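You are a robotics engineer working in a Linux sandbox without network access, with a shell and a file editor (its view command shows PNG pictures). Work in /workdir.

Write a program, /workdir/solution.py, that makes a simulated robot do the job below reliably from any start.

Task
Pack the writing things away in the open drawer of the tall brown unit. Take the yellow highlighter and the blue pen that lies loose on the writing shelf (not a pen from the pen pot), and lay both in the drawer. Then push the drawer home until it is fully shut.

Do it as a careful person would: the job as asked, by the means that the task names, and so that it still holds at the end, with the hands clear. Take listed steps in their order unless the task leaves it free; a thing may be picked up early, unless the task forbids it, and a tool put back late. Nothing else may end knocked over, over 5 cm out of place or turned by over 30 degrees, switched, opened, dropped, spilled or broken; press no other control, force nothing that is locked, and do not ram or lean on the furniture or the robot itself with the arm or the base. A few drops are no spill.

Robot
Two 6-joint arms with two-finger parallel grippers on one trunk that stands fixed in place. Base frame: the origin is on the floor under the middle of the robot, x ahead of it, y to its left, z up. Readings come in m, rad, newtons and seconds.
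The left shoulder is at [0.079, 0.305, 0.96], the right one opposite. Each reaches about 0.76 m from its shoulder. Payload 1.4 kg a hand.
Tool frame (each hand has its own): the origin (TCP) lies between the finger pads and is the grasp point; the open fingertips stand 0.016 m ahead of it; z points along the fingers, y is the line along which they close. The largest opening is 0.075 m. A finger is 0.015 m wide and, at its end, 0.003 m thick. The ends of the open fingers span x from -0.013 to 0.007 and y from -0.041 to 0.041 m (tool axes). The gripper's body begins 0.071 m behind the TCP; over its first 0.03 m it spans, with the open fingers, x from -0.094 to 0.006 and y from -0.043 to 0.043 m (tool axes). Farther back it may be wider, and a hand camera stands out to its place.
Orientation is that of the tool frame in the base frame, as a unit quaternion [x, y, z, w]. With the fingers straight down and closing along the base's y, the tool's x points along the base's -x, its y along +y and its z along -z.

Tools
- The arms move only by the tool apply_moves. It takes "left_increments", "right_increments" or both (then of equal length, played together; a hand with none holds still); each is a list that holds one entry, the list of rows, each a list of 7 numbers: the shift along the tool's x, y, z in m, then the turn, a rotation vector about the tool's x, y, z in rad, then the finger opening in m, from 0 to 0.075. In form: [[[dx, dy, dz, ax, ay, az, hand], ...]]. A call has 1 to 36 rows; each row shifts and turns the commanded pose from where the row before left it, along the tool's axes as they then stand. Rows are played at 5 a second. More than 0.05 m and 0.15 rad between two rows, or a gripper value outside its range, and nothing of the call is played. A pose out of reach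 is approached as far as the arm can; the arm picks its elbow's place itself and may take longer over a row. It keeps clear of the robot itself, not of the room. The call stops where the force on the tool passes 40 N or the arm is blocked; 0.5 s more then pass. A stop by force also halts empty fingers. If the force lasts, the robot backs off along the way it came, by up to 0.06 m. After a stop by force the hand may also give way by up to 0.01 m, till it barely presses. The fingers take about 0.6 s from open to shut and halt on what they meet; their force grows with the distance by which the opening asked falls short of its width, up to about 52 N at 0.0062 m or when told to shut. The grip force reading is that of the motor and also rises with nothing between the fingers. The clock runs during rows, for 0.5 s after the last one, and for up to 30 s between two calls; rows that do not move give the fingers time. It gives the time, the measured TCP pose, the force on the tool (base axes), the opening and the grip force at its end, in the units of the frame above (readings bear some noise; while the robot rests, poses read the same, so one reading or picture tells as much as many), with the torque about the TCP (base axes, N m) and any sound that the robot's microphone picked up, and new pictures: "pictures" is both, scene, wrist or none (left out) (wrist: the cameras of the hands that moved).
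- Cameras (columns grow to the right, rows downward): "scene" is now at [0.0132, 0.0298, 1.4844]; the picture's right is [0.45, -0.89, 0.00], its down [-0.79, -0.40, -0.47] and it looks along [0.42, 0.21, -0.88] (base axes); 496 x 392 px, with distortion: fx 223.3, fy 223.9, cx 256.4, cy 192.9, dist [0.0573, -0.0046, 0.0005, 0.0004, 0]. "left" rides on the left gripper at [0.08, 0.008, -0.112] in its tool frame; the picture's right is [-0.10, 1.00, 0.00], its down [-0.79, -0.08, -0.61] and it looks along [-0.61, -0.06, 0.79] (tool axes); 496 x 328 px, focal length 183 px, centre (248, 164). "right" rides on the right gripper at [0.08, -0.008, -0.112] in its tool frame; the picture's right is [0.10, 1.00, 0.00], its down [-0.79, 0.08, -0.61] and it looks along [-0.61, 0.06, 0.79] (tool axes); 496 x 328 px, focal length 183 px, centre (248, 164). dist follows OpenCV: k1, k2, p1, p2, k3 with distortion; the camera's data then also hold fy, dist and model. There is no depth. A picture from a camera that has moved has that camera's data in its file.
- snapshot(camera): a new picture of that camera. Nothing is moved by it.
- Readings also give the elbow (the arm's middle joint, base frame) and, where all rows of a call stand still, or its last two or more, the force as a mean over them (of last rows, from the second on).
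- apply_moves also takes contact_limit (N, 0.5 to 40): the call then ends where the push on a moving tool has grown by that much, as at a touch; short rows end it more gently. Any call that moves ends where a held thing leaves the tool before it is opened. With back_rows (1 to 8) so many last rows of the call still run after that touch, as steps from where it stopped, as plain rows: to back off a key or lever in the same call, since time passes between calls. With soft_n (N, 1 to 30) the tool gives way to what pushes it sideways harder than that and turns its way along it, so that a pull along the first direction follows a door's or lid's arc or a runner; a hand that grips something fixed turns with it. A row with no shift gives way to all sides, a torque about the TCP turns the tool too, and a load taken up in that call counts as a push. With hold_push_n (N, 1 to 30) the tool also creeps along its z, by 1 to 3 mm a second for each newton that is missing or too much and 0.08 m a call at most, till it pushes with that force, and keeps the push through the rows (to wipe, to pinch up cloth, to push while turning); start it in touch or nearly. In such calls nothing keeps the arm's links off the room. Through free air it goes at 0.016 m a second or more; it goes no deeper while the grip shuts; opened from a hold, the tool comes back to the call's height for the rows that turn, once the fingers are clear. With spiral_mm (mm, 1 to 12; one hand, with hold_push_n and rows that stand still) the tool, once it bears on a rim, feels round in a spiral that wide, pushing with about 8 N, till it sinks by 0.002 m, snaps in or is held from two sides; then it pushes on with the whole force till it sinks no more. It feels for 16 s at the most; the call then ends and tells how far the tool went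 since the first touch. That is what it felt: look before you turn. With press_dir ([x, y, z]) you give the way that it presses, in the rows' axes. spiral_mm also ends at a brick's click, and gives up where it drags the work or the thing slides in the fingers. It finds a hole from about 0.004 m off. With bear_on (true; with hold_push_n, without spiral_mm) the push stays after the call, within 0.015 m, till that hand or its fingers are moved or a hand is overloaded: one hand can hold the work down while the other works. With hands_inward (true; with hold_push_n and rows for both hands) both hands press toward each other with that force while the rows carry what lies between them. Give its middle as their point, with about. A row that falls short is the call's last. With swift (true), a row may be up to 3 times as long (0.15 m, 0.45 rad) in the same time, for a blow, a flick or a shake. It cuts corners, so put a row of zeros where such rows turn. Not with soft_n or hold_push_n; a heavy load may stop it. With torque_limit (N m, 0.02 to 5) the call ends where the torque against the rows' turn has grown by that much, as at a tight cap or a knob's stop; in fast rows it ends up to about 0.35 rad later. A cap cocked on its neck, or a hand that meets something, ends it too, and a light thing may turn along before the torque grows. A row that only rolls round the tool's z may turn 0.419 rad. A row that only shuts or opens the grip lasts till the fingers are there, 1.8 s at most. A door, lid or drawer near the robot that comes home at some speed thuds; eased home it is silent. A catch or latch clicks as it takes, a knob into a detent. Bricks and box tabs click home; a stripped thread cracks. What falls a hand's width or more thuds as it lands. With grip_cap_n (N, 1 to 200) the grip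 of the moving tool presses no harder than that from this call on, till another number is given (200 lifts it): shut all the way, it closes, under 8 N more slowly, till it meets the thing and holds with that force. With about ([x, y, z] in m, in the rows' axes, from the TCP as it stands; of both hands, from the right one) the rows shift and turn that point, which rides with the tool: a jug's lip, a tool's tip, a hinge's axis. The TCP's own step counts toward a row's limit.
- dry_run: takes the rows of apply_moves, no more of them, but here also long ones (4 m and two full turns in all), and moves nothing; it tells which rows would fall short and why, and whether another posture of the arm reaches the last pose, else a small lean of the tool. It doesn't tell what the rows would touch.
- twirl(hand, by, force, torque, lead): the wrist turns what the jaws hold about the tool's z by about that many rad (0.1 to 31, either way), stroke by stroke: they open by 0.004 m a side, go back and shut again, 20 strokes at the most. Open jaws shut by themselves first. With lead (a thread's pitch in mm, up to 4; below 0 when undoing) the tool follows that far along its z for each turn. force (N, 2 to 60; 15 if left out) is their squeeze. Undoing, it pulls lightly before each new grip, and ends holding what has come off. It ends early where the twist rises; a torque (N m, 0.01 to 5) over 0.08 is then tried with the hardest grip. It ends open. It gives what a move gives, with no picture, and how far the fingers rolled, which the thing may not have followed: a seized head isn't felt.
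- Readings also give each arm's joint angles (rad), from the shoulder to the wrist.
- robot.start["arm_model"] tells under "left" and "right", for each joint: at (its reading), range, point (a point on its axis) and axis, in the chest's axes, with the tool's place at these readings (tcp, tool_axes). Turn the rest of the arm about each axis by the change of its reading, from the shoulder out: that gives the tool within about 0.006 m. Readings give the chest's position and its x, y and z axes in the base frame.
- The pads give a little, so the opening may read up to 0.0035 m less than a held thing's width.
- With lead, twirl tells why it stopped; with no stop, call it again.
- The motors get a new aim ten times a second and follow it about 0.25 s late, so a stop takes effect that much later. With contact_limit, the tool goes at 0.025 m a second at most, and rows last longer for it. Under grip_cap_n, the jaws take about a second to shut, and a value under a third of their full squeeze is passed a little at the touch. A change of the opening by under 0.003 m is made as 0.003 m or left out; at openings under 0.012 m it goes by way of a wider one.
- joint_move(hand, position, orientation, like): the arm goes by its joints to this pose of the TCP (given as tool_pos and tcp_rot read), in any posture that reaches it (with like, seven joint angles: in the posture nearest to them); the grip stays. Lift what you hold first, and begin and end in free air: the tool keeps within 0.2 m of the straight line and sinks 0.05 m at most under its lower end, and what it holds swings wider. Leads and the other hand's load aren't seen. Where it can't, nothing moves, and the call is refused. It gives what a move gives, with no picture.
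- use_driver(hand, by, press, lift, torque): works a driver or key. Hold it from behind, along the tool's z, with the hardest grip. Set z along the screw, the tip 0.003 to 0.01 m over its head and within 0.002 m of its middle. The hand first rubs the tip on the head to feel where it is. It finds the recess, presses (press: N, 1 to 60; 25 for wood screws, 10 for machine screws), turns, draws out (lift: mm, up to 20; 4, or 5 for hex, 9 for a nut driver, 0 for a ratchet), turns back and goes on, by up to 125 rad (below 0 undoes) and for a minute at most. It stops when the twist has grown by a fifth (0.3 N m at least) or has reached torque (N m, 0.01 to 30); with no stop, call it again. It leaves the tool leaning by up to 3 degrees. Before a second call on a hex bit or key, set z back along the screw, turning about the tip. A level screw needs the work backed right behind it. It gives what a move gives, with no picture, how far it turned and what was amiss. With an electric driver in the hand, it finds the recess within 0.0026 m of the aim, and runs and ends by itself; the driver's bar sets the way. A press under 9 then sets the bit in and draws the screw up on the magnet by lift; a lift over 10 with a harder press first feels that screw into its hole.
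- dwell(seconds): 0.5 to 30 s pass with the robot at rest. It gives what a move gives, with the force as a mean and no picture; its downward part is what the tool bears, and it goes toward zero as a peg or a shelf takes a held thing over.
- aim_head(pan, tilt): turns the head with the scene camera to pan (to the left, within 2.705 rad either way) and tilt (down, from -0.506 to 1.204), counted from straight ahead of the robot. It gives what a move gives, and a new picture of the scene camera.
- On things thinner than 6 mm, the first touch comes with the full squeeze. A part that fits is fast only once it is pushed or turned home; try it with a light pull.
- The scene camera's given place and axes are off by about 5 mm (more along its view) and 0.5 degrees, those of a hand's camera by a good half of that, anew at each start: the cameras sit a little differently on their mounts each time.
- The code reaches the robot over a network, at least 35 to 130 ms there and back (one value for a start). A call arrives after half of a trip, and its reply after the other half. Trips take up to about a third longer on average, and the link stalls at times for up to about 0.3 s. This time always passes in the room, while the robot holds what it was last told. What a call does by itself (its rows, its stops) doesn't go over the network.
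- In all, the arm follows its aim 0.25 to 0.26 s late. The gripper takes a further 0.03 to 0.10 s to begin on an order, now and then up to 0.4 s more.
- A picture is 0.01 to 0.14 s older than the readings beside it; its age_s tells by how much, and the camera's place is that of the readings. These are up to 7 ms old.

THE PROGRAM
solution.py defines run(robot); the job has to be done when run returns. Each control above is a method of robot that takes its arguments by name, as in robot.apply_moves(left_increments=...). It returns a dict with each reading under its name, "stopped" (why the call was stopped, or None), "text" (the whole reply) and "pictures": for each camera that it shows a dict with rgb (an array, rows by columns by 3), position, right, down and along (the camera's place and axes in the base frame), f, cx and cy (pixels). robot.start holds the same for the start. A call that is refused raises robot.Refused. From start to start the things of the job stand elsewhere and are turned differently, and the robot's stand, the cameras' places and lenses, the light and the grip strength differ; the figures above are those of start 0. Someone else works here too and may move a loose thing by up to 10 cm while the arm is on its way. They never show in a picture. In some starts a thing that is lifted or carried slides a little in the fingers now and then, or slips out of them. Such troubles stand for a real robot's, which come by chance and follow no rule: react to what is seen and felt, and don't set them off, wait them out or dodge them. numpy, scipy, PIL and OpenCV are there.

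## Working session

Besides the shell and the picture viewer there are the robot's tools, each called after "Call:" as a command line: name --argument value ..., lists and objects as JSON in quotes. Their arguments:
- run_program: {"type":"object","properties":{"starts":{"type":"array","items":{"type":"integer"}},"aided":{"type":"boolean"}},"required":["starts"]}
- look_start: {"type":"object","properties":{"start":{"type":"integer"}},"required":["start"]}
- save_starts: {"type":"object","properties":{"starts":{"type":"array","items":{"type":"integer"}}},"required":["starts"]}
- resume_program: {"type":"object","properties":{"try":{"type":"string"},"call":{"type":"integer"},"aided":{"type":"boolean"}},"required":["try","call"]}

Start 0 reads:
clock: 0.0
left_tool_pos: [0.2889, 0.3769, 0.9384]
left_tcp_rot: [0.005, 1.0, 0.0, 0.0]
left_ft_force: [-0.4, 0.5, -0.7]
left_torque: [-0.02, 0.0, -0.02]
left_grip_width: 0.0749
left_finger_force: 0.0
left_joint angles: [-0.274, 0.058, 0.0, 1.932, 1.152, 1.571, -0.284]
left_elbow: [0.094, 0.309, 1.2238]
right_tool_pos: [0.2693, 0.034, 0.9171]
right_tcp_rot: [-0.003, 1.0, 0.003, -0.001]
right_ft_force: [0.2, -0.2, -0.6]
right_torque: [0.0, 0.02, -0.02]
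right_grip_width: 0.0749
right_finger_force: 0.1
right_joint angles: [0.92, 0.593, 0.0, 1.304, 1.243, 1.566, 0.915]
right_elbow: [0.1609, -0.1671, 1.1791]
chest position: [0.0001, -0.0001, 0.96]
chest axes: [[1.0, -0.0002, 0.0], [0.0002, 1.0, 0.0], [0.0, 0.0, 1.0]]
head pan, tilt: [0.466, 1.079]
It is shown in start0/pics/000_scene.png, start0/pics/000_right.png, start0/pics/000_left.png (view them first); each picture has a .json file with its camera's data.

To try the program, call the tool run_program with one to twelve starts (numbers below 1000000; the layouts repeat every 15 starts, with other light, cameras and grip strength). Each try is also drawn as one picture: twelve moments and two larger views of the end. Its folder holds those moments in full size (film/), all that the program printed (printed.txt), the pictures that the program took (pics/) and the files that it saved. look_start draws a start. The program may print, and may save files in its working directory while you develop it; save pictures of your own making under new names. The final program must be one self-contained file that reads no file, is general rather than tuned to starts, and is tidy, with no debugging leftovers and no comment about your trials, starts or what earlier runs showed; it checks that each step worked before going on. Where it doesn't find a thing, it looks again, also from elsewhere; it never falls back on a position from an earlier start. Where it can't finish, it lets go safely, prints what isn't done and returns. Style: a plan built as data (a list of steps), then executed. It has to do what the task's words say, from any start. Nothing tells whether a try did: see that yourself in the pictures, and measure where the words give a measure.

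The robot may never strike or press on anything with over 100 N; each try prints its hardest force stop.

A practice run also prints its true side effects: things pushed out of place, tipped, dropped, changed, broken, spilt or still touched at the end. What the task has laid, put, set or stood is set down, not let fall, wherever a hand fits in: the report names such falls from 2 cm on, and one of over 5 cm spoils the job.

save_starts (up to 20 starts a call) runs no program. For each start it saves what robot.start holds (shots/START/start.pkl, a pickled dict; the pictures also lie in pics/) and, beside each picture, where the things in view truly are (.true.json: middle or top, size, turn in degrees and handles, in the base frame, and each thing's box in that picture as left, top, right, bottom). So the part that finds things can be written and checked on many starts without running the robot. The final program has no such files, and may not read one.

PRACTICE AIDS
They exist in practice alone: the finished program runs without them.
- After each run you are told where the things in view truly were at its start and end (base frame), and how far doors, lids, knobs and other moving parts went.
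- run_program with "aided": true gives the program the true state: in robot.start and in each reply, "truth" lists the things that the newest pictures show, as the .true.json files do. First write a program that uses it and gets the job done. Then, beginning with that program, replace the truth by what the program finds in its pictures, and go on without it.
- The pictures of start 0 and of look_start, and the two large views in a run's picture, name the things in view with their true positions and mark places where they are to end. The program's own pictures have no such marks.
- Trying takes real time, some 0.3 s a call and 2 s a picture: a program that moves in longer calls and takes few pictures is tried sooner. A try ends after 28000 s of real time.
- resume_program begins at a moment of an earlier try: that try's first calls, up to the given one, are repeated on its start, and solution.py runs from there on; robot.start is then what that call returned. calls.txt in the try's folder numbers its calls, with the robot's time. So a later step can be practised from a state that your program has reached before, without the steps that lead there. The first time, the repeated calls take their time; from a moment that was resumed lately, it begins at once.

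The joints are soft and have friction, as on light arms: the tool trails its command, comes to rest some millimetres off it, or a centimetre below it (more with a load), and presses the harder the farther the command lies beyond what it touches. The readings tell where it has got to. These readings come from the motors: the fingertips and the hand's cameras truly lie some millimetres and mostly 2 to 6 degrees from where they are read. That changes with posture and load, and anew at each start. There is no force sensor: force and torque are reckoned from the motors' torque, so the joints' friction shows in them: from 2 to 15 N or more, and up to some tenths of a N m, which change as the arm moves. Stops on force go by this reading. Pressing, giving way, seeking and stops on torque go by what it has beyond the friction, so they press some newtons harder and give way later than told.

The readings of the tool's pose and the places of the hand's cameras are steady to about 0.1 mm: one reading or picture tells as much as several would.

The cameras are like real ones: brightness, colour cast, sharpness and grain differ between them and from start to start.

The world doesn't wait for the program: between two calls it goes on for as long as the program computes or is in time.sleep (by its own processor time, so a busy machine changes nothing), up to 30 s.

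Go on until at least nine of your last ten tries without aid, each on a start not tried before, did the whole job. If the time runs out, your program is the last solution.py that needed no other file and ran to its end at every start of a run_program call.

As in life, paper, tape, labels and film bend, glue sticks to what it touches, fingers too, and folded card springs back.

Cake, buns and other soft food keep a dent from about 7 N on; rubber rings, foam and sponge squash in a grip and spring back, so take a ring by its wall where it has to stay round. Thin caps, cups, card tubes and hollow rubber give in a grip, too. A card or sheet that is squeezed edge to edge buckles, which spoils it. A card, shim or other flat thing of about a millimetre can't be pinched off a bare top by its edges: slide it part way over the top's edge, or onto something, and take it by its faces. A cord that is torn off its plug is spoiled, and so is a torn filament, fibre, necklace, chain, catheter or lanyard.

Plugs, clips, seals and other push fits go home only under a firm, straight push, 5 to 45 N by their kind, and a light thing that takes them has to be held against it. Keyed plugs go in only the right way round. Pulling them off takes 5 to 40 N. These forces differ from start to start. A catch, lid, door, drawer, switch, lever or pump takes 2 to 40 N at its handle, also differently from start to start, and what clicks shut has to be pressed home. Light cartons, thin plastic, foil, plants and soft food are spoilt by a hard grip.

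```bash
cd /workdir; ls -laR . | head -50; cat start0/pics/*.json; nproc; python3 -c "import cv2, scipy, numpy; print(cv2.__version__, scipy.__version__, numpy.__version__)"
```

```text
.:
total 16
drwxr-xr-x  4 agent agent 4096 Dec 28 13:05 .
drwxr-xr-x 22 root  root  4096 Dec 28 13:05 ..
drwxr-xr-x  2 agent agent 4096 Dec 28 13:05 pics
drwxr-xr-x  3 agent agent 4096 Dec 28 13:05 start0

./pics:
total 8
drwxr-xr-x 2 agent agent 4096 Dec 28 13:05 .
drwxr-xr-x 4 agent agent 4096 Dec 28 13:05 ..

./start0:
total 12
drwxr-xr-x 3 agent agent 4096 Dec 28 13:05 .
drwxr-xr-x 4 agent agent 4096 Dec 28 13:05 ..
drwxr-xr-x 2 agent agent 4096 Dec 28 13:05 pics

./start0/pics:
total 820
drwxr-xr-x 2 agent agent   4096 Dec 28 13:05 .
drwxr-xr-x 3 agent agent   4096 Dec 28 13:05 ..
-rw-r--r-- 1 agent agent    199 Jan  1  1970 000_left.json
-rw-r--r-- 1 agent agent 275895 Jan  1  1970 000_left.png
-rw-r--r-- 1 agent agent    196 Jan  1  1970 000_right.json
-rw-r--r-- 1 agent agent 245227 Jan  1  1970 000_right.png
-rw-r--r-- 1 agent agent    275 Jan  1  1970 000_scene.json
-rw-r--r-- 1 agent agent 294609 Jan  1  1970 000_scene.png
{"position": [0.2083, 0.3847, 1.0495], "right": [0.1103, 0.9939, -0.0019], "down": [0.7858, -0.086, 0.6124], "along": [0.6085, -0.0691, -0.7905], "f": 183.4, "cx": 248.0, "cy": 164.0, "age_s": 0.042}{"position": [0.1894, 0.0241, 1.0285], "right": [-0.1006, 0.9949, 0.0037], "down": [0.7883, 0.0774, 0.6104], "along": [0.607, 0.0643, -0.7921], "f": 183.4, "cx": 248.0, "cy": 164.0, "age_s": 0.02}{"position": [0.0132, 0.0298, 1.4844], "right": [0.4496, -0.8932, 0.0], "down": [-0.7872, -0.3963, -0.4725], "along": [0.422, 0.2124, -0.8813], "f": 223.3, "cx": 256.4, "cy": 192.9, "fy": 223.9, "dist": [0.0573, -0.0046, 0.0005, 0.0004, 0], "model": "radial", "age_s": 0.042}2
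4.12.0 1.16.1 2.3.5
```

View /workdir/start0/pics/000_scene.png

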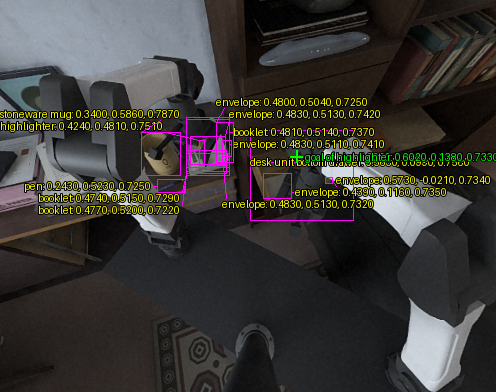

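View /workdir/start0/pics/000_right.png

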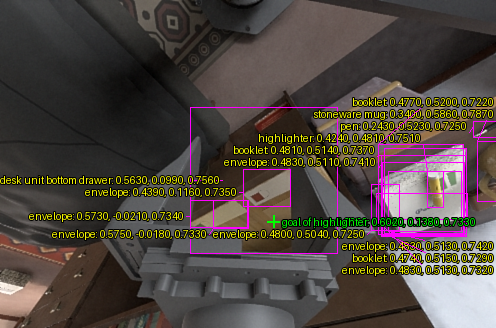

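View /workdir/start0/pics/000_left.png

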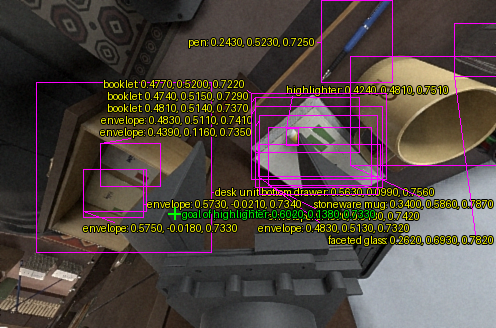

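Call:
save_starts --starts '[0,1,2,3,4,5,6,7,8,9,10,11,12,13,14]'

```text
shots/0: start.pkl, pics/000_scene.true.json, pics/000_right.true.json, pics/000_left.true.json
shots/1: start.pkl, pics/000_scene.true.json, pics/000_right.true.json, pics/000_left.true.json
shots/2: start.pkl, pics/000_scene.true.json, pics/000_right.true.json, pics/000_left.true.json
shots/3: start.pkl, pics/000_scene.true.json, pics/000_right.true.json, pics/000_left.true.json
shots/4: start.pkl, pics/000_scene.true.json, pics/000_right.true.json, pics/000_left.true.json
shots/5: start.pkl, pics/000_scene.true.json, pics/000_right.true.json, pics/000_left.true.json
shots/6: start.pkl, pics/000_scene.true.json, pics/000_right.true.json, pics/000_left.true.json
shots/7: start.pkl, pics/000_scene.true.json, pics/000_right.true.json, pics/000_left.true.json
shots/8: start.pkl, pics/000_scene.true.json, pics/000_right.true.json, pics/000_left.true.json
shots/9: start.pkl, pics/000_scene.true.json, pics/000_right.true.json, pics/000_left.true.json
shots/10: start.pkl, pics/000_scene.true.json, pics/000_right.true.json, pics/000_left.true.json
shots/11: start.pkl, pics/000_scene.true.json, pics/000_right.true.json, pics/000_left.true.json
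shots/12: start.pkl, pics/000_scene.true.json, pics/000_right.true.json, pics/000_left.true.json
shots/13: start.pkl, pics/000_scene.true.json, pics/000_right.true.json, pics/000_left.true.json
shots/14: start.pkl, pics/000_scene.true.json, pics/000_right.true.json, pics/000_left.true.json
```

Call:
look_start --start 1

```text
clock: 0.0
left_tool_pos: [0.2285, 0.6144, 0.9144]
left_tcp_rot: [-0.001, 1.0, 0.002, -0.003]
left_ft_force: [0.0, -0.9, 0.1]
left_torque: [0.01, -0.01, 0.01]
left_grip_width: 0.075
left_finger_force: 0.1
left_joint angles: [-0.974, 0.435, 0.0, 1.555, 1.152, 1.578, -0.972]
left_elbow: [0.1341, 0.408, 1.1991]
right_tool_pos: [0.2714, 0.0179, 0.9174]
right_tcp_rot: [-0.002, 1.0, 0.004, -0.002]
right_ft_force: [0.7, -0.5, -0.6]
right_torque: [-0.02, -0.01, 0.0]
right_grip_width: 0.075
right_finger_force: 0.1
right_joint angles: [0.892, 0.543, 0.0, 1.382, 1.213, 1.562, 0.887]
right_elbow: [0.1578, -0.1779, 1.1859]
chest position: [-0.0, -0.0001, 0.9601]
chest axes: [[1.0, -0.0002, 0.0], [0.0002, 1.0, 0.0], [0.0, 0.0, 1.0]]
head pan, tilt: [0.38, 1.201]
pictures: runs/002_start1/pics/000_scene.png, runs/002_start1/pics/000_right.png, runs/002_start1/pics/000_left.png
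```

```bash
cd /workdir; ls -R shots/0 runs; python3 -c "
import pickle
s=pickle.load(open('shots/0/start.pkl','rb'))
for k,v in s.items():
    if k=='pictures':
        for c,p in v.items(): print(c,{a:(b.shape if hasattr(b,'shape') and b.size>9 else b) for a,b in p.items()})
    else: print(k,':',v)
"; cat shots/0/pics/000_scene.true.json
```

```text
runs:
002_start1

runs/002_start1:
pics

runs/002_start1/pics:
000_left.json
000_left.png
000_right.json
000_right.png
000_scene.json
000_scene.png

shots/0:
pics
start.pkl

shots/0/pics:
000_left.json
000_left.png
000_left.true.json
000_right.json
000_right.png
000_right.true.json
000_scene.json
000_scene.png
000_scene.true.json
stopped : None
text : clock: 0.0
left_tool_pos: [0.2889, 0.3769, 0.9384]
left_tcp_rot: [0.005, 1.0, 0.0, 0.0]
left_ft_force: [-0.4, 0.5, -0.7]
left_torque: [-0.02, 0.0, -0.02]
left_grip_width: 0.0749
left_finger_force: 0.0
left_joint angles: [-0.274, 0.058, 0.0, 1.932, 1.152, 1.571, -0.284]
left_elbow: [0.094, 0.309, 1.2238]
right_tool_pos: [0.2693, 0.034, 0.9171]
right_tcp_rot: [-0.003, 1.0, 0.003, -0.001]
right_ft_force: [0.2, -0.2, -0.6]
right_torque: [0.0, 0.02, -0.02]
right_grip_width: 0.0749
right_finger_force: 0.1
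right_joint angles: [0.92, 0.593, 0.0, 1.304, 1.243, 1.566, 0.915]
right_elbow: [0.1609, -0.1671, 1.1791]
chest position: [0.0001, -0.0001, 0.96]
chest axes: [[1.0, -0.0002, 0.0], [0.0002, 1.0, 0.0], [0.0, 0.0, 1.0]]
head pan, tilt: [0.466, 1.079]
clock : 0.0
left_tool_pos : [0.2889, 0.3769, 0.9384]
left_tcp_rot : [0.005, 1.0, 0.0, 0.0]
left_ft_force : [-0.4, 0.5, -0.7]
left_torque : [-0.02, 0.0, -0.02]
left_grip_width : 0.0749
left_finger_force : 0.0
left_joint angles : [-0.274, 0.058, 0.0, 1.932, 1.152, 1.571, -0.284]
left_elbow : [0.094, 0.309, 1.2238]
right_tool_pos : [0.2693, 0.034, 0.9171]
right_tcp_rot : [-0.003, 1.0, 0.003, -0.001]
right_ft_force : [0.2, -0.2, -0.6]
right_torque : [0.0, 0.02, -0.02]
right_grip_width : 0.0749
right_finger_force : 0.1
right_joint angles : [0.92, 0.593, 0.0, 1.304, 1.243, 1.566, 0.915]
right_elbow : [0.1609, -0.1671, 1.1791]
chest position : [0.0001, -0.0001, 0.96]
chest axes : [[1.0, -0.0002, 0.0], [0.0002, 1.0, 0.0], [0.0, 0.0, 1.0]]
head pan, tilt : [0.466, 1.079]
scene {'position': array([0.0132, 0.0298, 1.4844]), 'right': array([ 0.4496, -0.8932,  0.    ]), 'down': array([-0.7872, -0.3963, -0.4725]), 'along': array([ 0.422 ,  0.2124, -0.8813]), 'f': 223.3, 'cx': 256.4, 'cy': 192.9, 'fy': 223.9, 'dist': array([ 0.0573, -0.0046,  0.0005,  0.0004,  0.    ]), 'model': 'radial', 'age_s': 0.042, 'rgb': (392, 496, 3)}
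right {'position': array([0.1894, 0.0241, 1.0285]), 'right': array([-0.1006,  0.9949,  0.0037]), 'down': array([0.7883, 0.0774, 0.6104]), 'along': array([ 0.607 ,  0.0643, -0.7921]), 'f': 183.4, 'cx': 248.0, 'cy': 164.0, 'age_s': 0.02, 'rgb': (328, 496, 3)}
left {'position': array([0.2083, 0.3847, 1.0495]), 'right': array([ 0.1103,  0.9939, -0.0019]), 'down': array([ 0.7858, -0.086 ,  0.6124]), 'along': array([ 0.6085, -0.0691, -0.7905]), 'f': 183.4, 'cx': 248.0, 'cy': 164.0, 'age_s': 0.042, 'rgb': (328, 496, 3)}
arm_model : {'left': {'at': [-0.27332, 0.05725, 0.0, 1.93208, 1.15227, 1.5701, -0.28414], 'range': [[-2.58309, 3.01942], [-1.53589, 2.05949], [0.0, 0.0], [0.03491, 3.05433], [-1.53589, 1.53589], [0.03491, 3.10669], [-2.05949, 2.05949]], 'point': [[0.06, 0.3, -0.0409], [0.0793, 0.3054, 0.0], [0.0793, 0.3054, 0.0], [0.0938, 0.3094, 0.2636], [0.3328, 0.3765, 0.2188], [0.3708, 0.3871, 0.1448], [0.3328, 0.3765, 0.1095]], 'axis': [[0.0, 0.0, -1.0], [-0.27, 0.9629, 0.0], [0.0, 0.0, 0.0], [-0.27, 0.9629, 0.0], [-0.27, 0.9629, 0.0], [0.9629, 0.27, 0.0], [-0.0002, 0.0007, 1.0]], 'slides': [False, False, False, False, False, False, False], 'tcp': [0.2888, 0.3768, -0.0215], 'tool_axes': [[-0.9999, 0.0109, -0.0002], [0.0109, 0.9999, -0.0007], [0.0002, -0.0007, -1.0]]}, 'right': {'at': [0.91996, 0.59289, 0.0, 1.30324, 1.24337, 1.56591, 0.9149], 'range': [[-2.58309, 3.01942], [-1.53589, 2.05949], [0.0, 0.0], [0.03491, 3.05433], [-1.53589, 1.53589], [0.03491, 3.10669], [-2.05949, 2.05949]], 'point': [[0.06, -0.3, -0.0409], [0.0721, -0.2841, 0.0], [0.0721, -0.2841, 0.0], [0.1615, -0.1667, 0.2189], [0.3137, 0.0332, 0.1975], [0.3378, 0.0648, 0.1236], [0.3138, 0.0335, 0.0882]], 'axis': [[0.0, 0.0, 1.0], [-0.7956, 0.6058, 0.0], [0.0, 0.0, 0.0], [-0.7956, 0.6058, 0.0], [-0.7956, 0.6058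, 0.0], [-0.6058, -0.7956, -0.0022], [-0.0026, 0.0047, -1.0]], 'slides': [False, False, False, False, False, False, False], 'tcp': [0.2694, 0.0339, -0.0427], 'tool_axes': [[-1.0, -0.0052, 0.0026], [-0.0051, 1.0, 0.0047], [-0.0026, 0.0047, -1.0]]}}
{"time_s": 0.0, "things": [{"name": "pen", "centre": [0.243, 0.523, 0.725], "size": [0.142, 0.012, 0.01], "yaw": -34.0, "tilt": 0, "foot_top_z": [0.72, 0.73], "box": [157, 179, 185, 192]}, {"name": "desk unit drawer1", "top": [0.602, 0.138, 0.733], "size": [0.37, 0.394], "yaw": -45.0}, {"name": "highlighter", "centre": [0.424, 0.481, 0.751], "size": [0.122, 0.017, 0.017], "yaw": 45.0, "tilt": 0, "foot_top_z": [0.743, 0.76], "box": [199, 140, 204, 165]}, {"name": "desk unit bottom drawer", "centre": [0.563, 0.099, 0.756], "handles": [[0.428, -0.035, 0.768]], "moves": "slides", "axis": [-0.71, -0.71, 0.0], "now": 0.2, "shut_open": [0.0, 0.3], "box": [250, 130, 353, 220]}, {"name": "envelope", "centre": [0.439, 0.116, 0.735], "size": [0.162, 0.114, 0.001], "yaw": -47.0, "tilt": 0, "foot_top_z": [0.735, 0.736], "box": [263, 173, 291, 198]}, {"name": "stoneware mug", "centre": [0.34, 0.586, 0.787], "size": [0.141, 0.108, 0.135], "yaw": -30.0, "tilt": 0, "foot_top_z": [0.72, 0.855], "handles": [[0.395, 0.554, 0.797]], "box": [141, 132, 180, 175]}, {"name": "envelope", "centre": [0.483, 0.511, 0.741], "size": [0.15, 0.22, 0.001], "yaw": 136.0, "tilt": 0, "foot_top_z": [0.741, 0.742], "box": [186, 119, 229, 167]}, {"name": "envelope", "centre": [0.483, 0.513, 0.742], "size": [0.115, 0.2, 0.001], "yaw": 142.0, "tilt": 0, "foot_top_z": [0.742, 0.743], "box": [190, 136, 225, 164]}, {"name": "booklet", "centre": [0.481, 0.514, 0.737], "size": [0.15, 0.25, 0.008], "yaw": 136.0, "tilt": 0, "foot_top_z": [0.733, 0.741], "box": [186, 117, 229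, 171]}, {"name": "booklet", "centre": [0.474, 0.515, 0.729], "size": [0.15, 0.26, 0.006], "yaw": 132.0, "tilt": 0, "foot_top_z": [0.726, 0.732], "box": [186, 150, 226, 173]}, {"name": "envelope", "centre": [0.48, 0.504, 0.725], "size": [0.16, 0.23, 0.001], "yaw": 139.0, "tilt": 0, "foot_top_z": [0.725, 0.726], "box": [216, 122, 233, 162]}, {"name": "envelope", "centre": [0.483, 0.513, 0.732], "size": [0.155, 0.22, 0.001], "yaw": 142.0, "tilt": 0, "foot_top_z": [0.732, 0.733], "box": [222, 140, 231, 156]}, {"name": "booklet", "centre": [0.477, 0.52, 0.722], "size": [0.16, 0.28, 0.005], "yaw": 135.0, "tilt": 0, "foot_top_z": [0.72, 0.725], "box": [186, 153, 229, 175]}, {"name": "faceted glass", "centre": [0.262, 0.693, 0.782], "size": [0.066, 0.064, 0.125], "yaw": 45.0, "tilt": 0, "foot_top_z": [0.72, 0.845]}, {"name": "envelope", "centre": [0.573, -0.021, 0.734], "size": [0.162, 0.114, 0.001], "yaw": -44.0, "tilt": 0, "foot_top_z": [0.734, 0.735], "box": [325, 177, 332, 183]}, {"name": "envelope", "centre": [0.575, -0.018, 0.733], "size": [0.162, 0.114, 0.001], "yaw": -47.0, "tilt": 0, "foot_top_z": [0.733, 0.734]}]}
```

```bash
cd /workdir; mkdir -p view; cat > mont.py <<'EOF'
import sys, cv2, numpy as np
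def mont(files, out, cols=3, scale=1.0, labels=None):
    ims=[cv2.imread(f) if isinstance(f,str) else f for f in files]
    ims=[cv2.resize(i,None,fx=scale,fy=scale,interpolation=cv2.INTER_CUBIC) for i in ims]
    h=max(i.shape[0] for i in ims); w=max(i.shape[1] for i in ims)
    rows=(len(ims)+cols-1)//cols
    M=np.zeros((rows*h,cols*w,3),np.uint8)
    for k,i in enumerate(ims):
        r,c=divmod(k,cols); M[r*h:r*h+i.shape[0],c*w:c*w+i.shape[1]]=i
        l=labels[k] if labels else (files[k][-32:] if isinstance(files[k],str) else str(k))
        cv2.putText(M,l,(c*w+4,r*h+14),0,0.45,(0,255,255),1)
    cv2.imwrite(out,M)
if __name__=='__main__':
    mont(sys.argv[4:],sys.argv[1],int(sys.argv[2]),float(sys.argv[3]))
EOF
python3 mont.py view/a.png 2 2 shots/0/pics/000_{scene,left,right}.png
python3 mont.py view/s1.png 3 1.3 shots/{0,1,2,3,4,5}/pics/000_scene.png
python3 mont.py view/s2.png 3 1.3 shots/{6,7,8,9,10,11,12,13,14}/pics/000_scene.png
python3 - <<'EOF'
import json,pickle
for s in range(15):
    st=pickle.load(open(f'shots/{s}/start.pkl','rb'))
    th={}
    for c in ['scene','left','right']:
        for t in json.load(open(f'shots/{s}/pics/000_{c}.true.json'))['things']:
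            th[(t['name'],tuple(t.get('centre',t.get('top'))))]=t
    print('==',s,st['left_tool_pos'],st['right_tool_pos'],st['head pan, tilt'],st['chest position'])
    for k,t in sorted(th.items()):
        if t['name'] in('envelope','booklet'): continue
        print('  ',{a:b for a,b in t.items() if a not in('box','moves','shut_open','tilt')})
EOF
```

```text
== 0 [0.2889, 0.3769, 0.9384] [0.2693, 0.034, 0.9171] [0.466, 1.079] [0.0001, -0.0001, 0.96]
   {'name': 'desk unit bottom drawer', 'centre': [0.563, 0.099, 0.756], 'handles': [[0.428, -0.035, 0.768]], 'axis': [-0.71, -0.71, 0.0], 'now': 0.2}
   {'name': 'desk unit drawer1', 'top': [0.602, 0.138, 0.733], 'size': [0.37, 0.394], 'yaw': -45.0}
   {'name': 'faceted glass', 'centre': [0.262, 0.693, 0.782], 'size': [0.066, 0.064, 0.125], 'yaw': 45.0, 'foot_top_z': [0.72, 0.845]}
   {'name': 'highlighter', 'centre': [0.424, 0.481, 0.751], 'size': [0.122, 0.017, 0.017], 'yaw': 45.0, 'foot_top_z': [0.743, 0.76]}
   {'name': 'pen', 'centre': [0.243, 0.523, 0.725], 'size': [0.142, 0.012, 0.01], 'yaw': -34.0, 'foot_top_z': [0.72, 0.73]}
   {'name': 'stoneware mug', 'centre': [0.34, 0.586, 0.787], 'size': [0.141, 0.108, 0.135], 'yaw': -30.0, 'foot_top_z': [0.72, 0.855], 'handles': [[0.395, 0.554, 0.797]]}
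== 1 [0.2285, 0.6144, 0.9144] [0.2714, 0.0179, 0.9174] [0.38, 1.201] [-0.0, -0.0001, 0.9601]
   {'name': 'desk unit bottom drawer', 'centre': [0.563, 0.028, 0.756], 'handles': [[0.428, -0.106, 0.768]], 'axis': [-0.71, -0.71, 0.0], 'now': 0.2}
   {'name': 'desk unit drawer1', 'top': [0.602, 0.068, 0.733], 'size': [0.37, 0.394], 'yaw': -45.0}
   {'name': 'faceted glass', 'centre': [0.262, 0.622, 0.782], 'size': [0.066, 0.064, 0.125], 'yaw': 45.0, 'foot_top_z': [0.72, 0.845]}
   {'name': 'highlighter', 'centre': [0.424, 0.41, 0.751], 'size': [0.122, 0.017, 0.017], 'yaw': 45.0, 'foot_top_z': [0.743, 0.76]}
   {'name': 'letter', 'centre': [0.17, 0.778, 0.789], 'corners': [[0.144, 0.958, 0.785], [0.009, 0.693, 0.789], [0.196, 0.598, 0.789], [0.331, 0.862, 0.786]], 'top_z': 0.79, 'own_corners': [[0.009, 0.693, 0.789], [0.196, 0.598, 0.789], [0.331, 0.862, 0.786], [0.144, 0.958, 0.785]], 'lies_open': 1.0}
   {'name': 'marker pen', 'centre': [0.357, 0.679, 0.791], 'size': [0.135, 0.02, 0.018], 'yaw': 152.0, 'foot_top_z': [0.724, 0.859]}
   {'name': 'pen', 'centre': [0.216, 0.479, 0.725], 'size': [0.142, 0.012, 0.01], 'yaw': 147.0, 'foot_top_z': [0.72, 0.73]}
   {'name': 'pen', 'centre': [0.344, 0.697, 0.795], 'size': [0.142, 0.012, 0.01], 'yaw': -17.0, 'foot_top_z': [0.723, 0.866]}
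   {'name': 'pen', 'centre': [0.391, 0.708, 0.795], 'size': [0.142, 0.012, 0.01], 'yaw': -134.0, 'foot_top_z': [0.723, 0.866]}
   {'name': 'pen pot', 'centre': [0.371, 0.689, 0.769], 'size': [0.08, 0.08, 0.098], 'yaw': 45.0, 'foot_top_z': [0.72, 0.818]}
   {'name': 'pencil', 'centre': [0.379, 0.659, 0.809], 'size': [0.172, 0.008, 0.008], 'yaw': 106.0, 'foot_top_z': [0.723, 0.895]}
   {'name': 'stoneware mug', 'centre': [0.34, 0.515, 0.787], 'size': [0.141, 0.108, 0.135], 'yaw': -30.0, 'foot_top_z': [0.72, 0.855], 'handles': [[0.395, 0.483, 0.797]]}
== 2 [0.2959, 0.2626, 1.0156] [0.2716, 0.0075, 0.9175] [0.344, 1.201] [-0.0001, 0.0, 0.9602]
   {'name': 'crumpled wrapper', 'centre': [0.607, 0.087, 1.151], 'size': [0.298, 0.05, 0.035], 'yaw': -45.0, 'foot_top_z': [1.134, 1.169]}
   {'name': 'desk unit bottom drawer', 'centre': [0.563, 0.028, 0.756], 'handles': [[0.428, -0.106, 0.768]], 'axis': [-0.71, -0.71, 0.0], 'now': 0.2}
   {'name': 'desk unit drawer1', 'top': [0.602, 0.068, 0.733], 'size': [0.37, 0.394], 'yaw': -45.0}
   {'name': 'highlighter', 'centre': [0.424, 0.41, 0.751], 'size': [0.122, 0.017, 0.017], 'yaw': 45.0, 'foot_top_z': [0.743, 0.76]}
   {'name': 'pen', 'centre': [0.255, 0.435, 0.725], 'size': [0.142, 0.012, 0.01], 'yaw': 137.0, 'foot_top_z': [0.72, 0.73]}
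   {'name': 'stoneware mug', 'centre': [0.34, 0.515, 0.787], 'size': [0.141, 0.108, 0.135], 'yaw': -30.0, 'foot_top_z': [0.72, 0.855], 'handles': [[0.395, 0.483, 0.797]]}
== 3 [0.2686, 0.3248, 0.9157] [0.2716, -0.0087, 0.9161] [0.332, 1.103] [0.0002, -0.0001, 0.96]
   {'name': 'desk unit bottom drawer', 'centre': [0.563, 0.028, 0.756], 'handles': [[0.428, -0.106, 0.768]], 'axis': [-0.71, -0.71, 0.0], 'now': 0.2}
   {'name': 'desk unit drawer1', 'top': [0.602, 0.068, 0.733], 'size': [0.37, 0.394], 'yaw': -45.0}
   {'name': 'faceted glass', 'centre': [0.262, 0.622, 0.782], 'size': [0.066, 0.064, 0.125], 'yaw': 45.0, 'foot_top_z': [0.72, 0.845]}
   {'name': 'highlighter', 'centre': [0.424, 0.41, 0.751], 'size': [0.122, 0.017, 0.017], 'yaw': 45.0, 'foot_top_z': [0.743, 0.76]}
   {'name': 'pen', 'centre': [0.204, 0.47, 0.725], 'size': [0.142, 0.012, 0.01], 'yaw': -46.0, 'foot_top_z': [0.72, 0.73]}
   {'name': 'pencil', 'centre': [0.379, 0.659, 0.809], 'size': [0.172, 0.008, 0.008], 'yaw': 106.0, 'foot_top_z': [0.723, 0.895]}
   {'name': 'stoneware mug', 'centre': [0.34, 0.515, 0.787], 'size': [0.141, 0.108, 0.135], 'yaw': -30.0, 'foot_top_z': [0.72, 0.855], 'handles': [[0.395, 0.483, 0.797]]}
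== 4 [0.2188, 0.1635, 1.012] [0.2725, -0.0181, 0.9171] [0.316, 0.979] [0.0001, 0.0, 0.9601]
   {'name': 'crumpled wrapper', 'centre': [0.572, 0.052, 1.151], 'size': [0.298, 0.05, 0.035], 'yaw': -45.0, 'foot_top_z': [1.134, 1.169]}
   {'name': 'desk unit bottom drawer', 'centre': [0.527, -0.008, 0.756], 'handles': [[0.393, -0.142, 0.768]], 'axis': [-0.71, -0.71, 0.0], 'now': 0.2}
   {'name': 'desk unit drawer1', 'top': [0.567, 0.032, 0.733], 'size': [0.37, 0.394], 'yaw': -45.0}
   {'name': 'desk unit second drawer', 'centre': [0.668, 0.133, 0.882], 'handles': [[0.535, 0.0, 0.895]], 'axis': [-0.71, -0.71, 0.0], 'now': 0.0}
   {'name': 'highlighter', 'centre': [0.389, 0.375, 0.751], 'size': [0.122, 0.017, 0.017], 'yaw': 45.0, 'foot_top_z': [0.743, 0.76]}
   {'name': 'pen', 'centre': [0.216, 0.401, 0.725], 'size': [0.142, 0.012, 0.01], 'yaw': -37.0, 'foot_top_z': [0.72, 0.73]}
   {'name': 'stoneware mug', 'centre': [0.304, 0.479, 0.787], 'size': [0.141, 0.108, 0.135], 'yaw': -30.0, 'foot_top_z': [0.72, 0.855], 'handles': [[0.359, 0.448, 0.797]]}
== 5 [0.2996, 0.2601, 1.0153] [0.2713, 0.0181, 0.9451] [0.443, 1.201] [0.0, -0.0, 0.9599]
   {'name': 'crumpled wrapper', 'centre': [0.642, 0.123, 1.151], 'size': [0.298, 0.05, 0.035], 'yaw': -45.0, 'foot_top_z': [1.134, 1.169]}
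   {'name': 'desk unit bottom drawer', 'centre': [0.598, 0.063, 0.756], 'handles': [[0.464, -0.071, 0.768]], 'axis': [-0.71, -0.71, 0.0], 'now': 0.2}
   {'name': 'desk unit drawer1', 'top': [0.638, 0.103, 0.733], 'size': [0.37, 0.394], 'yaw': -45.0}
   {'name': 'highlighter', 'centre': [0.46, 0.445, 0.751], 'size': [0.122, 0.017, 0.017], 'yaw': 45.0, 'foot_top_z': [0.743, 0.76]}
   {'name': 'pen', 'centre': [0.279, 0.467, 0.725], 'size': [0.142, 0.012, 0.01], 'yaw': -38.0, 'foot_top_z': [0.72, 0.73]}
   {'name': 'stoneware mug', 'centre': [0.375, 0.55, 0.787], 'size': [0.141, 0.108, 0.135], 'yaw': -30.0, 'foot_top_z': [0.72, 0.855], 'handles': [[0.43, 0.519, 0.797]]}
== 6 [0.1928, 0.5153, 0.9946] [0.2737, -0.0068, 0.9174] [0.192, 1.087] [0.0, -0.0001, 0.9602]
   {'name': 'desk unit bottom drawer', 'centre': [0.563, 0.028, 0.756], 'handles': [[0.428, -0.106, 0.768]], 'axis': [-0.71, -0.71, 0.0], 'now': 0.2}
   {'name': 'desk unit drawer1', 'top': [0.602, 0.068, 0.733], 'size': [0.37, 0.394], 'yaw': -45.0}
   {'name': 'faceted glass', 'centre': [0.262, 0.622, 0.782], 'size': [0.066, 0.064, 0.125], 'yaw': 45.0, 'foot_top_z': [0.72, 0.845]}
   {'name': 'highlighter', 'centre': [0.424, 0.41, 0.751], 'size': [0.122, 0.017, 0.017], 'yaw': 45.0, 'foot_top_z': [0.743, 0.76]}
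   {'name': 'letter', 'centre': [0.17, 0.778, 0.789], 'corners': [[0.144, 0.958, 0.785], [0.009, 0.693, 0.789], [0.196, 0.598, 0.789], [0.331, 0.862, 0.786]], 'top_z': 0.79, 'own_corners': [[0.009, 0.693, 0.789], [0.196, 0.598, 0.789], [0.331, 0.862, 0.786], [0.144, 0.958, 0.785]], 'lies_open': 1.0}
   {'name': 'marker pen', 'centre': [0.357, 0.679, 0.791], 'size': [0.135, 0.02, 0.018], 'yaw': 152.0, 'foot_top_z': [0.724, 0.859]}
   {'name': 'pen', 'centre': [0.269, 0.404, 0.725], 'size': [0.142, 0.012, 0.01], 'yaw': -39.0, 'foot_top_z': [0.72, 0.73]}
   {'name': 'pen', 'centre': [0.344, 0.697, 0.795], 'size': [0.142, 0.012, 0.01], 'yaw': -17.0, 'foot_top_z': [0.723, 0.866]}
   {'name': 'pen', 'centre': [0.399, 0.683, 0.795], 'size': [0.142, 0.012, 0.01], 'yaw': 164.0, 'foot_top_z': [0.723, 0.866]}
   {'name': 'pencil', 'centre': [0.362, 0.72, 0.809], 'size': [0.172, 0.008, 0.008], 'yaw': -75.0, 'foot_top_z': [0.723, 0.895]}
   {'name': 'pencil', 'centre': [0.379, 0.659, 0.809], 'size': [0.172, 0.008, 0.008], 'yaw': 106.0, 'foot_top_z': [0.723, 0.895]}
   {'name': 'stoneware mug', 'centre': [0.34, 0.515, 0.787], 'size': [0.141, 0.108, 0.135], 'yaw': -30.0, 'foot_top_z': [0.72, 0.855], 'handles': [[0.395, 0.483, 0.797]]}
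== 7 [0.2336, 0.2399, 0.9879] [0.2677, 0.0486, 0.9175] [0.283, 0.99] [0.0001, -0.0, 0.9602]
   {'name': 'crumpled wrapper', 'centre': [0.572, 0.123, 1.151], 'size': [0.298, 0.05, 0.035], 'yaw': -45.0, 'foot_top_z': [1.134, 1.169]}
   {'name': 'desk unit bottom drawer', 'centre': [0.527, 0.063, 0.756], 'handles': [[0.393, -0.071, 0.768]], 'axis': [-0.71, -0.71, 0.0], 'now': 0.2}
   {'name': 'desk unit drawer1', 'top': [0.567, 0.103, 0.733], 'size': [0.37, 0.394], 'yaw': -45.0}
   {'name': 'highlighter', 'centre': [0.389, 0.445, 0.751], 'size': [0.122, 0.017, 0.017], 'yaw': 45.0, 'foot_top_z': [0.743, 0.76]}
   {'name': 'pen', 'centre': [0.178, 0.525, 0.725], 'size': [0.142, 0.012, 0.01], 'yaw': -47.0, 'foot_top_z': [0.72, 0.73]}
   {'name': 'stoneware mug', 'centre': [0.304, 0.55, 0.787], 'size': [0.141, 0.108, 0.135], 'yaw': -30.0, 'foot_top_z': [0.72, 0.855], 'handles': [[0.359, 0.519, 0.797]]}
== 8 [0.1028, 0.6297, 0.99] [0.2729, -0.0094, 0.9676] [0.508, 0.927] [0.0001, 0.0, 0.9601]
   {'name': 'desk unit bottom drawer', 'centre': [0.492, 0.028, 0.756], 'handles': [[0.358, -0.106, 0.768]], 'axis': [-0.71, -0.71, 0.0], 'now': 0.2}
   {'name': 'desk unit drawer1', 'top': [0.532, 0.068, 0.733], 'size': [0.37, 0.394], 'yaw': -45.0}
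   {'name': 'faceted glass', 'centre': [0.191, 0.622, 0.782], 'size': [0.066, 0.064, 0.125], 'yaw': 45.0, 'foot_top_z': [0.72, 0.845]}
   {'name': 'highlighter', 'centre': [0.354, 0.41, 0.751], 'size': [0.122, 0.017, 0.017], 'yaw': 45.0, 'foot_top_z': [0.743, 0.76]}
   {'name': 'letter', 'centre': [0.099, 0.778, 0.789], 'corners': [[0.073, 0.958, 0.785], [-0.062, 0.693, 0.789], [0.125, 0.598, 0.789], [0.26, 0.862, 0.786]], 'top_z': 0.79, 'own_corners': [[-0.062, 0.693, 0.789], [0.125, 0.598, 0.789], [0.26, 0.862, 0.786], [0.073, 0.958, 0.785]], 'lies_open': 1.0}
   {'name': 'magazine', 'centre': [0.089, 0.775, 0.754], 'size': [0.205, 0.275, 0.008], 'yaw': -47.0, 'foot_top_z': [0.75, 0.758]}
   {'name': 'marker pen', 'centre': [0.287, 0.679, 0.791], 'size': [0.135, 0.02, 0.018], 'yaw': 152.0, 'foot_top_z': [0.724, 0.859]}
   {'name': 'pen', 'centre': [0.13, 0.487, 0.725], 'size': [0.142, 0.012, 0.01], 'yaw': 141.0, 'foot_top_z': [0.72, 0.73]}
   {'name': 'pen', 'centre': [0.273, 0.697, 0.795], 'size': [0.142, 0.012, 0.01], 'yaw': -17.0, 'foot_top_z': [0.723, 0.866]}
   {'name': 'pencil', 'centre': [0.292, 0.72, 0.809], 'size': [0.172, 0.008, 0.008], 'yaw': -75.0, 'foot_top_z': [0.723, 0.895]}
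   {'name': 'pencil', 'centre': [0.308, 0.659, 0.809], 'size': [0.172, 0.008, 0.008], 'yaw': 106.0, 'foot_top_z': [0.723, 0.895]}
== 9 [0.3273, 0.3146, 1.007] [0.2712, -0.0124, 0.945] [0.433, 1.103] [0.0001, 0.0, 0.9599]
   {'name': 'crumpled wrapper', 'centre': [0.642, 0.123, 1.151], 'size': [0.298, 0.05, 0.035], 'yaw': -45.0, 'foot_top_z': [1.134, 1.169]}
   {'name': 'desk unit bottom drawer', 'centre': [0.598, 0.063, 0.756], 'handles': [[0.464, -0.071, 0.768]], 'axis': [-0.71, -0.71, 0.0], 'now': 0.2}
   {'name': 'desk unit drawer1', 'top': [0.638, 0.103, 0.733], 'size': [0.37, 0.394], 'yaw': -45.0}
   {'name': 'highlighter', 'centre': [0.46, 0.445, 0.751], 'size': [0.122, 0.017, 0.017], 'yaw': 45.0, 'foot_top_z': [0.743, 0.76]}
   {'name': 'pen', 'centre': [0.268, 0.489, 0.725], 'size': [0.142, 0.012, 0.01], 'yaw': -45.0, 'foot_top_z': [0.72, 0.73]}
   {'name': 'stoneware mug', 'centre': [0.375, 0.55, 0.787], 'size': [0.141, 0.108, 0.135], 'yaw': -30.0, 'foot_top_z': [0.72, 0.855], 'handles': [[0.43, 0.519, 0.797]]}
== 10 [0.3085, 0.3449, 0.9165] [0.2716, 0.0184, 0.9176] [0.216, 1.044] [-0.0, 0.0001, 0.96]
   {'name': 'desk unit bottom drawer', 'centre': [0.563, 0.028, 0.756], 'handles': [[0.428, -0.106, 0.768]], 'axis': [-0.71, -0.71, 0.0], 'now': 0.2}
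   {'name': 'desk unit drawer1', 'top': [0.602, 0.068, 0.733], 'size': [0.37, 0.394], 'yaw': -45.0}
   {'name': 'faceted glass', 'centre': [0.262, 0.622, 0.782], 'size': [0.066, 0.064, 0.125], 'yaw': 45.0, 'foot_top_z': [0.72, 0.845]}
   {'name': 'highlighter', 'centre': [0.424, 0.41, 0.751], 'size': [0.122, 0.017, 0.017], 'yaw': 45.0, 'foot_top_z': [0.743, 0.76]}
   {'name': 'pen', 'centre': [0.211, 0.482, 0.725], 'size': [0.142, 0.012, 0.01], 'yaw': 135.0, 'foot_top_z': [0.72, 0.73]}
   {'name': 'pencil', 'centre': [0.379, 0.659, 0.809], 'size': [0.172, 0.008, 0.008], 'yaw': 106.0, 'foot_top_z': [0.723, 0.895]}
   {'name': 'stoneware mug', 'centre': [0.34, 0.515, 0.787], 'size': [0.141, 0.108, 0.135], 'yaw': -30.0, 'foot_top_z': [0.72, 0.855], 'handles': [[0.395, 0.483, 0.797]]}
== 11 [0.2667, 0.2002, 1.0156] [0.2728, -0.0295, 0.9169] [0.347, 1.201] [-0.0002, 0.0001, 0.96]
   {'name': 'crumpled wrapper', 'centre': [0.607, 0.087, 1.151], 'size': [0.298, 0.05, 0.035], 'yaw': -45.0, 'foot_top_z': [1.134, 1.169]}
   {'name': 'desk unit bottom drawer', 'centre': [0.563, 0.028, 0.756], 'handles': [[0.428, -0.106, 0.768]], 'axis': [-0.71, -0.71, 0.0], 'now': 0.2}
   {'name': 'desk unit drawer1', 'top': [0.602, 0.068, 0.733], 'size': [0.37, 0.394], 'yaw': -45.0}
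   {'name': 'highlighter', 'centre': [0.424, 0.41, 0.751], 'size': [0.122, 0.017, 0.017], 'yaw': 45.0, 'foot_top_z': [0.743, 0.76]}
   {'name': 'pen', 'centre': [0.319, 0.374, 0.725], 'size': [0.142, 0.012, 0.01], 'yaw': 138.0, 'foot_top_z': [0.72, 0.73]}
   {'name': 'stoneware mug', 'centre': [0.34, 0.515, 0.787], 'size': [0.141, 0.108, 0.135], 'yaw': -30.0, 'foot_top_z': [0.72, 0.855], 'handles': [[0.395, 0.483, 0.797]]}
== 12 [0.3194, 0.3446, 1.0204] [0.2719, -0.0051, 0.9173] [0.237, 0.838] [0.0, 0.0001, 0.9601]
   {'name': 'crumpled wrapper', 'centre': [0.678, 0.158, 1.151], 'size': [0.298, 0.05, 0.035], 'yaw': -45.0, 'foot_top_z': [1.134, 1.169]}
   {'name': 'desk unit bottom drawer', 'centre': [0.633, 0.099, 0.756], 'handles': [[0.499, -0.035, 0.768]], 'axis': [-0.71, -0.71, 0.0], 'now': 0.2}
   {'name': 'desk unit drawer1', 'top': [0.673, 0.138, 0.733], 'size': [0.37, 0.394], 'yaw': -45.0}
   {'name': 'highlighter', 'centre': [0.495, 0.481, 0.751], 'size': [0.122, 0.017, 0.017], 'yaw': 45.0, 'foot_top_z': [0.743, 0.76]}
   {'name': 'pen', 'centre': [0.32, 0.526, 0.725], 'size': [0.142, 0.012, 0.01], 'yaw': -37.0, 'foot_top_z': [0.72, 0.73]}
   {'name': 'stoneware mug', 'centre': [0.411, 0.586, 0.787], 'size': [0.141, 0.108, 0.135], 'yaw': -30.0, 'foot_top_z': [0.72, 0.855], 'handles': [[0.465, 0.554, 0.797]]}
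== 13 [0.2569, 0.3861, 0.9541] [0.2672, 0.0467, 0.9168] [0.48, 0.906] [0.0, -0.0001, 0.9599]
   {'name': 'desk unit bottom drawer', 'centre': [0.563, 0.169, 0.756], 'handles': [[0.429, 0.035, 0.768]], 'axis': [-0.71, -0.71, 0.0], 'now': 0.2}
   {'name': 'desk unit drawer1', 'top': [0.602, 0.209, 0.733], 'size': [0.37, 0.394], 'yaw': -45.0}
   {'name': 'highlighter', 'centre': [0.424, 0.551, 0.751], 'size': [0.122, 0.017, 0.017], 'yaw': 45.0, 'foot_top_z': [0.743, 0.76]}
   {'name': 'pen', 'centre': [0.238, 0.584, 0.725], 'size': [0.142, 0.012, 0.01], 'yaw': -48.0, 'foot_top_z': [0.72, 0.73]}
   {'name': 'stoneware mug', 'centre': [0.34, 0.656, 0.787], 'size': [0.141, 0.108, 0.135], 'yaw': -30.0, 'foot_top_z': [0.72, 0.855], 'handles': [[0.395, 0.625, 0.797]]}
== 14 [0.2879, 0.2697, 0.9708] [0.2716, 0.017, 0.9168] [0.234, 1.1] [0.0001, 0.0, 0.9601]
   {'name': 'desk unit bottom drawer', 'centre': [0.563, 0.028, 0.756], 'handles': [[0.428, -0.106, 0.768]], 'axis': [-0.71, -0.71, 0.0], 'now': 0.2}
   {'name': 'desk unit drawer1', 'top': [0.602, 0.068, 0.733], 'size': [0.37, 0.394], 'yaw': -45.0}
   {'name': 'highlighter', 'centre': [0.424, 0.41, 0.751], 'size': [0.122, 0.017, 0.017], 'yaw': 45.0, 'foot_top_z': [0.743, 0.76]}
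   {'name': 'pen', 'centre': [0.221, 0.467, 0.725], 'size': [0.142, 0.012, 0.01], 'yaw': 116.0, 'foot_top_z': [0.72, 0.73]}
   {'name': 'stoneware mug', 'centre': [0.34, 0.515, 0.787], 'size': [0.141, 0.108, 0.135], 'yaw': -30.0, 'foot_top_z': [0.72, 0.855], 'handles': [[0.395, 0.483, 0.797]]}
```

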